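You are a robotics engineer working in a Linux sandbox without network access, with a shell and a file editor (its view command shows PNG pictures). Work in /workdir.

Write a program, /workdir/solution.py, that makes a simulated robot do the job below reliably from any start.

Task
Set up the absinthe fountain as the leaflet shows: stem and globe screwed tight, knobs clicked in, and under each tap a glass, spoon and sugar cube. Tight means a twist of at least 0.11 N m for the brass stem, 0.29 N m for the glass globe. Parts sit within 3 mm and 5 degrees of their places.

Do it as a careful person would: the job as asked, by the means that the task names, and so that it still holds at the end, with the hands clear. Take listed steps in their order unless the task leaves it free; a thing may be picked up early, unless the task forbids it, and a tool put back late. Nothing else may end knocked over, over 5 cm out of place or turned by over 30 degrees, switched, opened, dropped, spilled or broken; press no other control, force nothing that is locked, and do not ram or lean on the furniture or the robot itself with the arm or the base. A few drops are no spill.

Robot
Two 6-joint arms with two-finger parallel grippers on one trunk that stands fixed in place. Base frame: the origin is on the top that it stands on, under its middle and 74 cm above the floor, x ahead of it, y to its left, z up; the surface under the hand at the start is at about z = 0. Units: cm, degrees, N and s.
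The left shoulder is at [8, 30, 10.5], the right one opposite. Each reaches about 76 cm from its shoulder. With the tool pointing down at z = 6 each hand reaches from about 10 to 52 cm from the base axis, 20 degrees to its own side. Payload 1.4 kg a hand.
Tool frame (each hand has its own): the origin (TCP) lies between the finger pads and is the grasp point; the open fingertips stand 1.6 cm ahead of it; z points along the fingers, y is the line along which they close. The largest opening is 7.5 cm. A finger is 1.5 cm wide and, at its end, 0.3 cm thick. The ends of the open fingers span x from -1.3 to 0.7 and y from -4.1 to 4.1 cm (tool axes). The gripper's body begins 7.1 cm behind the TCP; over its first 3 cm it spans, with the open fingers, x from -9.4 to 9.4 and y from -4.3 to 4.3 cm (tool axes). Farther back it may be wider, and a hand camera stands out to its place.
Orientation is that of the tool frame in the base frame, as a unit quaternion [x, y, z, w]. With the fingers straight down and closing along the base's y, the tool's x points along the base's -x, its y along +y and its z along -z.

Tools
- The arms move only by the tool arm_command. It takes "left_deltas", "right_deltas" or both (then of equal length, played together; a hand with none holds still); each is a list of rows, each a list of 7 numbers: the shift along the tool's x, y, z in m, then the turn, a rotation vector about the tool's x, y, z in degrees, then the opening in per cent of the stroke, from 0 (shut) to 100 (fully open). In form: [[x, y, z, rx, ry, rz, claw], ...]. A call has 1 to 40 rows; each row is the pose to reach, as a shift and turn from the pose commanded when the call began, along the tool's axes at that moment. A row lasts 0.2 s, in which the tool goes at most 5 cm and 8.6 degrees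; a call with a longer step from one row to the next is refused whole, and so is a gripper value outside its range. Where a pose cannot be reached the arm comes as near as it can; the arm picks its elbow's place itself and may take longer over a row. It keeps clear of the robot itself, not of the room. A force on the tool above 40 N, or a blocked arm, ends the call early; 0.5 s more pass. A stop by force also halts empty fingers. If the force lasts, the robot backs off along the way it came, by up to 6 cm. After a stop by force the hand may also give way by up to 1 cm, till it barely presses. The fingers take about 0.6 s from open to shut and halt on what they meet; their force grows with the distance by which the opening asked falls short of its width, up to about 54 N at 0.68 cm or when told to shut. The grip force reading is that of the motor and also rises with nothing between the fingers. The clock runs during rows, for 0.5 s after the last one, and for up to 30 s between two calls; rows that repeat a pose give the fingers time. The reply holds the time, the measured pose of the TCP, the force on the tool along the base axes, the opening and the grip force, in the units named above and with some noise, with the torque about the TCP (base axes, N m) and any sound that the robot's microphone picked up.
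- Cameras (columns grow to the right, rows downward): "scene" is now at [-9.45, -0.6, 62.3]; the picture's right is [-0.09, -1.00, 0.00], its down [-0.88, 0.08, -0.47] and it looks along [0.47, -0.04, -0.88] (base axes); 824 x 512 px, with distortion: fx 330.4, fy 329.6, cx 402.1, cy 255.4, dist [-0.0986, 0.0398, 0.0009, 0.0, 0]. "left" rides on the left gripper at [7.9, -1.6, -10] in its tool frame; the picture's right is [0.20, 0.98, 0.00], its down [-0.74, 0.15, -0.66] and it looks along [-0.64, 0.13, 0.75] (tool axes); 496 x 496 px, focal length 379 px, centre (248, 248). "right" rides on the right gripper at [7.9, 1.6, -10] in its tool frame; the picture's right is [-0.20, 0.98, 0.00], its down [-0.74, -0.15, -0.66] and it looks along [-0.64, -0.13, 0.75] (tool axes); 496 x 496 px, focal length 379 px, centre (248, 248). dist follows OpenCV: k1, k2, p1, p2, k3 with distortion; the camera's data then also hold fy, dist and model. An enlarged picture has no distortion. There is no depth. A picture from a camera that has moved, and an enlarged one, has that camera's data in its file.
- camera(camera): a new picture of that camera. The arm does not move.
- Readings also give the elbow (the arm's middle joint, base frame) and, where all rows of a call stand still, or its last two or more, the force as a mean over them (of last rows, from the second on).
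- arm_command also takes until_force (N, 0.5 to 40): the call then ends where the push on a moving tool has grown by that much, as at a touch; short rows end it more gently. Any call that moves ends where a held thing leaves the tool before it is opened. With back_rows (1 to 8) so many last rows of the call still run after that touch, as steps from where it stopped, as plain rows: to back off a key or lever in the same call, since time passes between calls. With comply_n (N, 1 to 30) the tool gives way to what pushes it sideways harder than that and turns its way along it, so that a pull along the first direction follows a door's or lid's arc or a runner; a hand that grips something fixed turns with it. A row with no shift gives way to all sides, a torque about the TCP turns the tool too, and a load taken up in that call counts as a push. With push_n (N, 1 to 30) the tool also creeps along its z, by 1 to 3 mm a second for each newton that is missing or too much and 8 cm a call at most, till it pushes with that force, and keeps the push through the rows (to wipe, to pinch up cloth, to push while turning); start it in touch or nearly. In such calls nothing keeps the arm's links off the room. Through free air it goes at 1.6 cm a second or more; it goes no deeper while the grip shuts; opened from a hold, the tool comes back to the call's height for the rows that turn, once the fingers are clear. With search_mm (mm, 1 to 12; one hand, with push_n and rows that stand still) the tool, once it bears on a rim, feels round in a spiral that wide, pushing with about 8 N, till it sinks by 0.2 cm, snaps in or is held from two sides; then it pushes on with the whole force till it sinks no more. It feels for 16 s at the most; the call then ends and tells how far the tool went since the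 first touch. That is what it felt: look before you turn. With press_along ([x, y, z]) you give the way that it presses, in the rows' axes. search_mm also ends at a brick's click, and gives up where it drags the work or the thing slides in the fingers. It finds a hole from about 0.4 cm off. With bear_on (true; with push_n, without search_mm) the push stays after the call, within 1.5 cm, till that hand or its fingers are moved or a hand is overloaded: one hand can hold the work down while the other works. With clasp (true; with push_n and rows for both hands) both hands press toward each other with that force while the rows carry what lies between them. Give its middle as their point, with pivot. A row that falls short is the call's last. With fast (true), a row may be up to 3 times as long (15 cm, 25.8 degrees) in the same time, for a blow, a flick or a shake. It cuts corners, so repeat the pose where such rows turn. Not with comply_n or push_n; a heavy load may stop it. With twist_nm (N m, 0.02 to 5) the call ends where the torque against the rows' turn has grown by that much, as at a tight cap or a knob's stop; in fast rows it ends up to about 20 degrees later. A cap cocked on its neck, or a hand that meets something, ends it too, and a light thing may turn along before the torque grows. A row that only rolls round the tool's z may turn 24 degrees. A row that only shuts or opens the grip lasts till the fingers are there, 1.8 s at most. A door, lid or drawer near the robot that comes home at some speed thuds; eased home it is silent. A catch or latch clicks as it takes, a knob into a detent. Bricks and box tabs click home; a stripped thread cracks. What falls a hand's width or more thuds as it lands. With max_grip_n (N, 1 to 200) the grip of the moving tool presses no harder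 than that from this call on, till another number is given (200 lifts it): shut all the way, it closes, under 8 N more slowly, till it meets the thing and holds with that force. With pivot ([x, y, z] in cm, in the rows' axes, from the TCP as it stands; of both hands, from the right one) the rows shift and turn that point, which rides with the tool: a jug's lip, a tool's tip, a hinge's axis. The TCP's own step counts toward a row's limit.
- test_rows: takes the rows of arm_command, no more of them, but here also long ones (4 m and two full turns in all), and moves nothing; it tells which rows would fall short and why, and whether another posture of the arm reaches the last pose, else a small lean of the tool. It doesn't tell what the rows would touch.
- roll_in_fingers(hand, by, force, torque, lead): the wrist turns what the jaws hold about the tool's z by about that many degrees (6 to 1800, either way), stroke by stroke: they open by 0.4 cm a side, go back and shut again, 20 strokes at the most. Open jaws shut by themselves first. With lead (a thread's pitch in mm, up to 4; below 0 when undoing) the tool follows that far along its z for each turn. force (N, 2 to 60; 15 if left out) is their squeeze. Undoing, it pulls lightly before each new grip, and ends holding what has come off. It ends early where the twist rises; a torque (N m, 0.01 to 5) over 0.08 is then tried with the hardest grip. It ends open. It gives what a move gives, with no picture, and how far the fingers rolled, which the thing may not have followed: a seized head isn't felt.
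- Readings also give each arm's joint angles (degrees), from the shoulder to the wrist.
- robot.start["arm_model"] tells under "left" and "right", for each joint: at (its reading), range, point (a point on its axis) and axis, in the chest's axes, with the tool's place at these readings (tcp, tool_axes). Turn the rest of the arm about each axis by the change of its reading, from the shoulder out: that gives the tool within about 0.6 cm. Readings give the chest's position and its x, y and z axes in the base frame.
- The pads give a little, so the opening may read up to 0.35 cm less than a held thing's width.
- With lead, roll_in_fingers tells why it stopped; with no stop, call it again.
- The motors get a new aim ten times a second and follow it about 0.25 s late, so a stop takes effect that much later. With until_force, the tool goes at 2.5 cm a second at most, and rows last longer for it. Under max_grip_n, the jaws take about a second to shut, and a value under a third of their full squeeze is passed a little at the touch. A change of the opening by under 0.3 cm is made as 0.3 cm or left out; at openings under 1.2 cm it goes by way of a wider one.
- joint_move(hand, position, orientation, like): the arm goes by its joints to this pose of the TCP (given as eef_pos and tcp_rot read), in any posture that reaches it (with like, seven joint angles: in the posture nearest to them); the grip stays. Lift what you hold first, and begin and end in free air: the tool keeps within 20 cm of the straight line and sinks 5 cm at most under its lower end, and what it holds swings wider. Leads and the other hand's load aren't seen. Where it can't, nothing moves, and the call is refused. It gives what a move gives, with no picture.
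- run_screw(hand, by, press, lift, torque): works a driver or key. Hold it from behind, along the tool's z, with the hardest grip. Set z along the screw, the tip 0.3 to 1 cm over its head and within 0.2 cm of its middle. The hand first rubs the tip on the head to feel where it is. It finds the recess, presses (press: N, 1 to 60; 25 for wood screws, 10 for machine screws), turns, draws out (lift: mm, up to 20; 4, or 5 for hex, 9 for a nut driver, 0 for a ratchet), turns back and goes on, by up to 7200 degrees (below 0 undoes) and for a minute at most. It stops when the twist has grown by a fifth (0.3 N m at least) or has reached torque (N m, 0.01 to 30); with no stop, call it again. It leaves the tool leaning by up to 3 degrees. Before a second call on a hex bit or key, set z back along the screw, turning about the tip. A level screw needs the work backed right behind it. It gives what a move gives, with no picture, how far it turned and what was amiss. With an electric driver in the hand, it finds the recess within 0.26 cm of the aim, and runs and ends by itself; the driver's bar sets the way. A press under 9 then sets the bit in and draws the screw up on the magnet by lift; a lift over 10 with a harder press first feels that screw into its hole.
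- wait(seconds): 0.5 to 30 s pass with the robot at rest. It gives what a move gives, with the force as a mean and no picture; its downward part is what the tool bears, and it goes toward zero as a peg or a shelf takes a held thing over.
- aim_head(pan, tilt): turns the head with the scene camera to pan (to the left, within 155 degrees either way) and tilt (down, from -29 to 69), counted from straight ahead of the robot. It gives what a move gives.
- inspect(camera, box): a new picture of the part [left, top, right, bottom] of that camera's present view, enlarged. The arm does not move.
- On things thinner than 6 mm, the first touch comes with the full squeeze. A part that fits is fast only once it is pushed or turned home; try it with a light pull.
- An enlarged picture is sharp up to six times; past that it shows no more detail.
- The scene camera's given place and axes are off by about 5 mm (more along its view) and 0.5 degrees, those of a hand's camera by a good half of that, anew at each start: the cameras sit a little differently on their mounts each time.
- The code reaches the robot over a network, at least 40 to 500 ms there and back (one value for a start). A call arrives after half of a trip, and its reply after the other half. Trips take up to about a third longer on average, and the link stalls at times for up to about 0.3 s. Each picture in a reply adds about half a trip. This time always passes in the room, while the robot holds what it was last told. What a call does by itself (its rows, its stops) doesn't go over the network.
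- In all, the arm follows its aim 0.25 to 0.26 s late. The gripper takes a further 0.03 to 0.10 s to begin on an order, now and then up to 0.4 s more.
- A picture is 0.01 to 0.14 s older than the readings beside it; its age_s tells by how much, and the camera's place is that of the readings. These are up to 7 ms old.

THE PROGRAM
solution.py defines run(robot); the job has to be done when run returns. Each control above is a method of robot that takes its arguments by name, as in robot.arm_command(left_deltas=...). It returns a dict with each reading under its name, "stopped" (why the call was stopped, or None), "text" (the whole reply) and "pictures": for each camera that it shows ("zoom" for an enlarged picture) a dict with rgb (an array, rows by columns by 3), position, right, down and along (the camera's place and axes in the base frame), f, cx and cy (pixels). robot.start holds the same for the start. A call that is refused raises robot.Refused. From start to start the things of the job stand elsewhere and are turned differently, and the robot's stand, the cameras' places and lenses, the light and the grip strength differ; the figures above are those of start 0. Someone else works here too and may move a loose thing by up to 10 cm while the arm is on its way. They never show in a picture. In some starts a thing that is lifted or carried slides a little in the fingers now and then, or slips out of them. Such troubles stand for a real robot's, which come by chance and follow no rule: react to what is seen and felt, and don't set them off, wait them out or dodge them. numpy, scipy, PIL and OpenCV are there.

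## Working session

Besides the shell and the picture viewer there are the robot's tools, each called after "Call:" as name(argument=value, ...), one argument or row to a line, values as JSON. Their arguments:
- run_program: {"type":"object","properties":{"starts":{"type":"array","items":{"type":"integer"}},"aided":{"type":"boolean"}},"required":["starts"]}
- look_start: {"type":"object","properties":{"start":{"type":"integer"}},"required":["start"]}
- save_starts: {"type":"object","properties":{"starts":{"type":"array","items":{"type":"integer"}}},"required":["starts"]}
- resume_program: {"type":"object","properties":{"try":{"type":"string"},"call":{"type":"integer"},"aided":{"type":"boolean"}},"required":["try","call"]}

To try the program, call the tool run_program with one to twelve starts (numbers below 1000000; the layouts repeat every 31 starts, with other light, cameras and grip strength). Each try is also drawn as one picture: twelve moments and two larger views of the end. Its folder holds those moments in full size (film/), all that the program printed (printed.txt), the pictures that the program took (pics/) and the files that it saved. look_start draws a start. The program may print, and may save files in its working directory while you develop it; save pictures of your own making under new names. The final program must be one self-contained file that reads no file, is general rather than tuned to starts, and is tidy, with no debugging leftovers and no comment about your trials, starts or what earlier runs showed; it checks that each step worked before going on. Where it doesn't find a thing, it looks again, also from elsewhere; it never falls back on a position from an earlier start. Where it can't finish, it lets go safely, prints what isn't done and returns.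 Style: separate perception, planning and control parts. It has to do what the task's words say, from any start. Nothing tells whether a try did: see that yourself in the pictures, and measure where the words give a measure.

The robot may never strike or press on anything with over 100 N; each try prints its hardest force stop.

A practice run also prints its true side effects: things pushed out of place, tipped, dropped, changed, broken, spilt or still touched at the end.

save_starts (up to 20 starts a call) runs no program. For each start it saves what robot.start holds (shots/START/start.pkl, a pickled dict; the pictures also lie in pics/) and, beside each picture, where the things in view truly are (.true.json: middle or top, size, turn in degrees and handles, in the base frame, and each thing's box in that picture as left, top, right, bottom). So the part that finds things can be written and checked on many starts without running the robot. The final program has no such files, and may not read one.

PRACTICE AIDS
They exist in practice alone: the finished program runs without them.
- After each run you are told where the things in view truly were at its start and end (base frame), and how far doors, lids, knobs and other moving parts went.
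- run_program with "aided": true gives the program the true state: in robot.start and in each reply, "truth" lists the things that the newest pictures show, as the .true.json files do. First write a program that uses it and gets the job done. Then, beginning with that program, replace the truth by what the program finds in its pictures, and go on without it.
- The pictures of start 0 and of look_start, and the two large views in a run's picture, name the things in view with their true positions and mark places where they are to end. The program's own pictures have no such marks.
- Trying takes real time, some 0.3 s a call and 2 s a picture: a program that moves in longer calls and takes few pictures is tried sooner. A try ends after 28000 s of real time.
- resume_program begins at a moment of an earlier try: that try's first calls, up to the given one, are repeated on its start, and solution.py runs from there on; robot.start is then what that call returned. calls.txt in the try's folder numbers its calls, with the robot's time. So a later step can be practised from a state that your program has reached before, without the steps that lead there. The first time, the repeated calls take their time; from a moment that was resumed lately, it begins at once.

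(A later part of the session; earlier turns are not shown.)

View /tmp/m192.png

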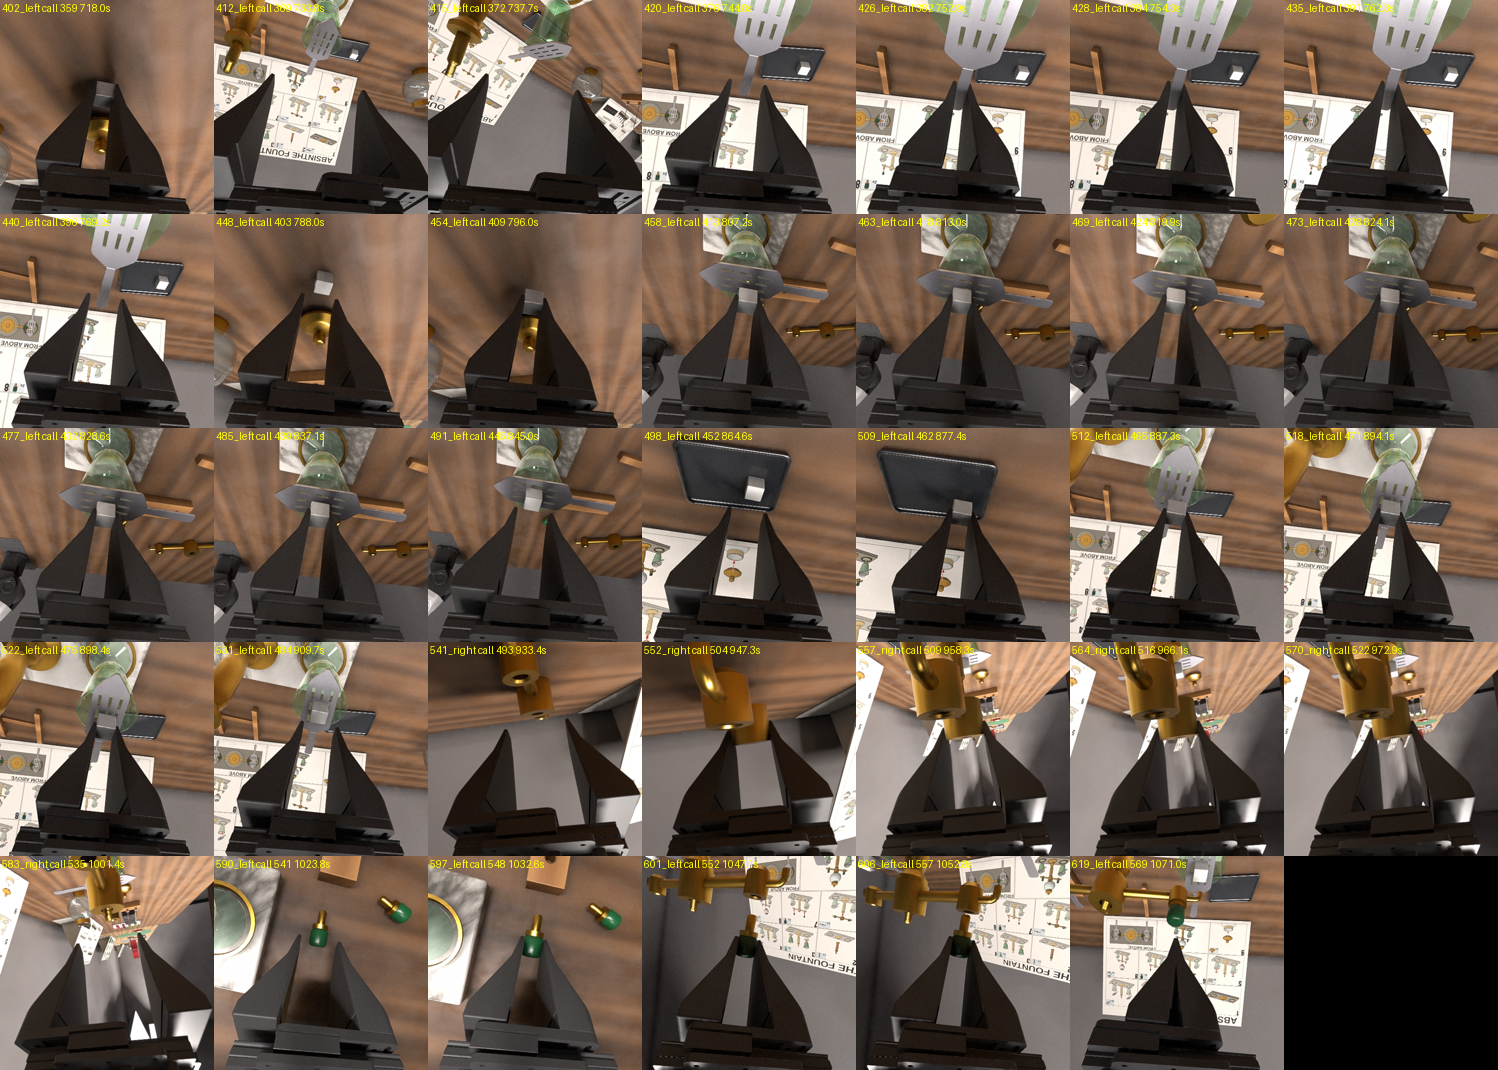

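View /tmp/m199.png

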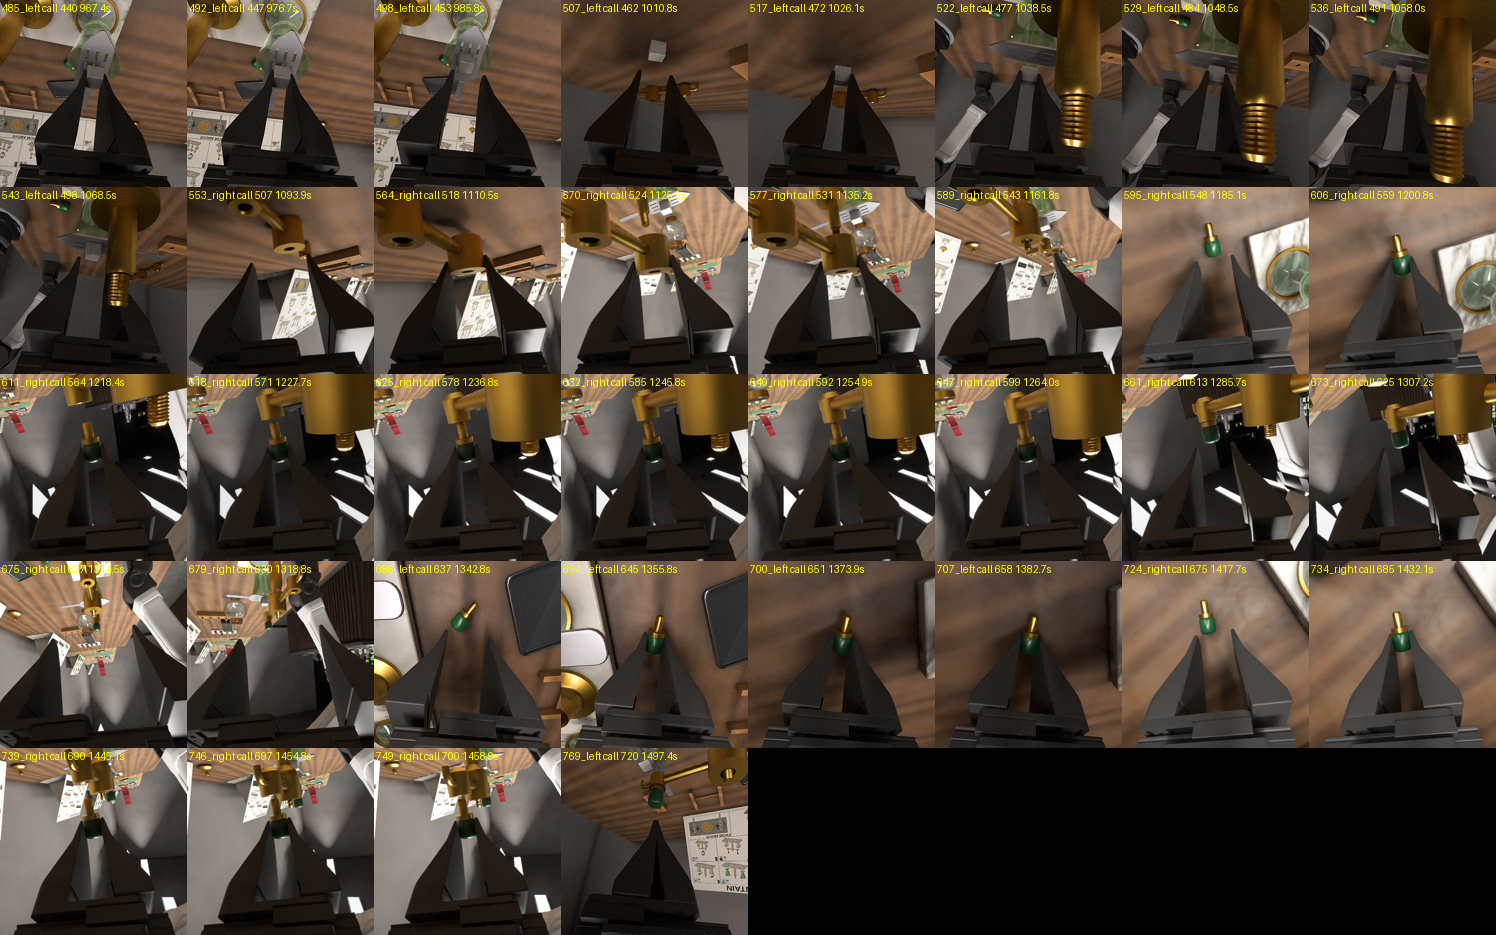

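```bash
cd /workdir && cmp solution.py runs/078_start201/solution.py && cmp solution.py runs/077_start181/solution.py && echo "solution.py is the file that ran in the last 20 tries"; grep -c -E "open\(|pickle|truth" solution.py
```

```text
solution.py is the file that ran in the last 20 tries
0
```

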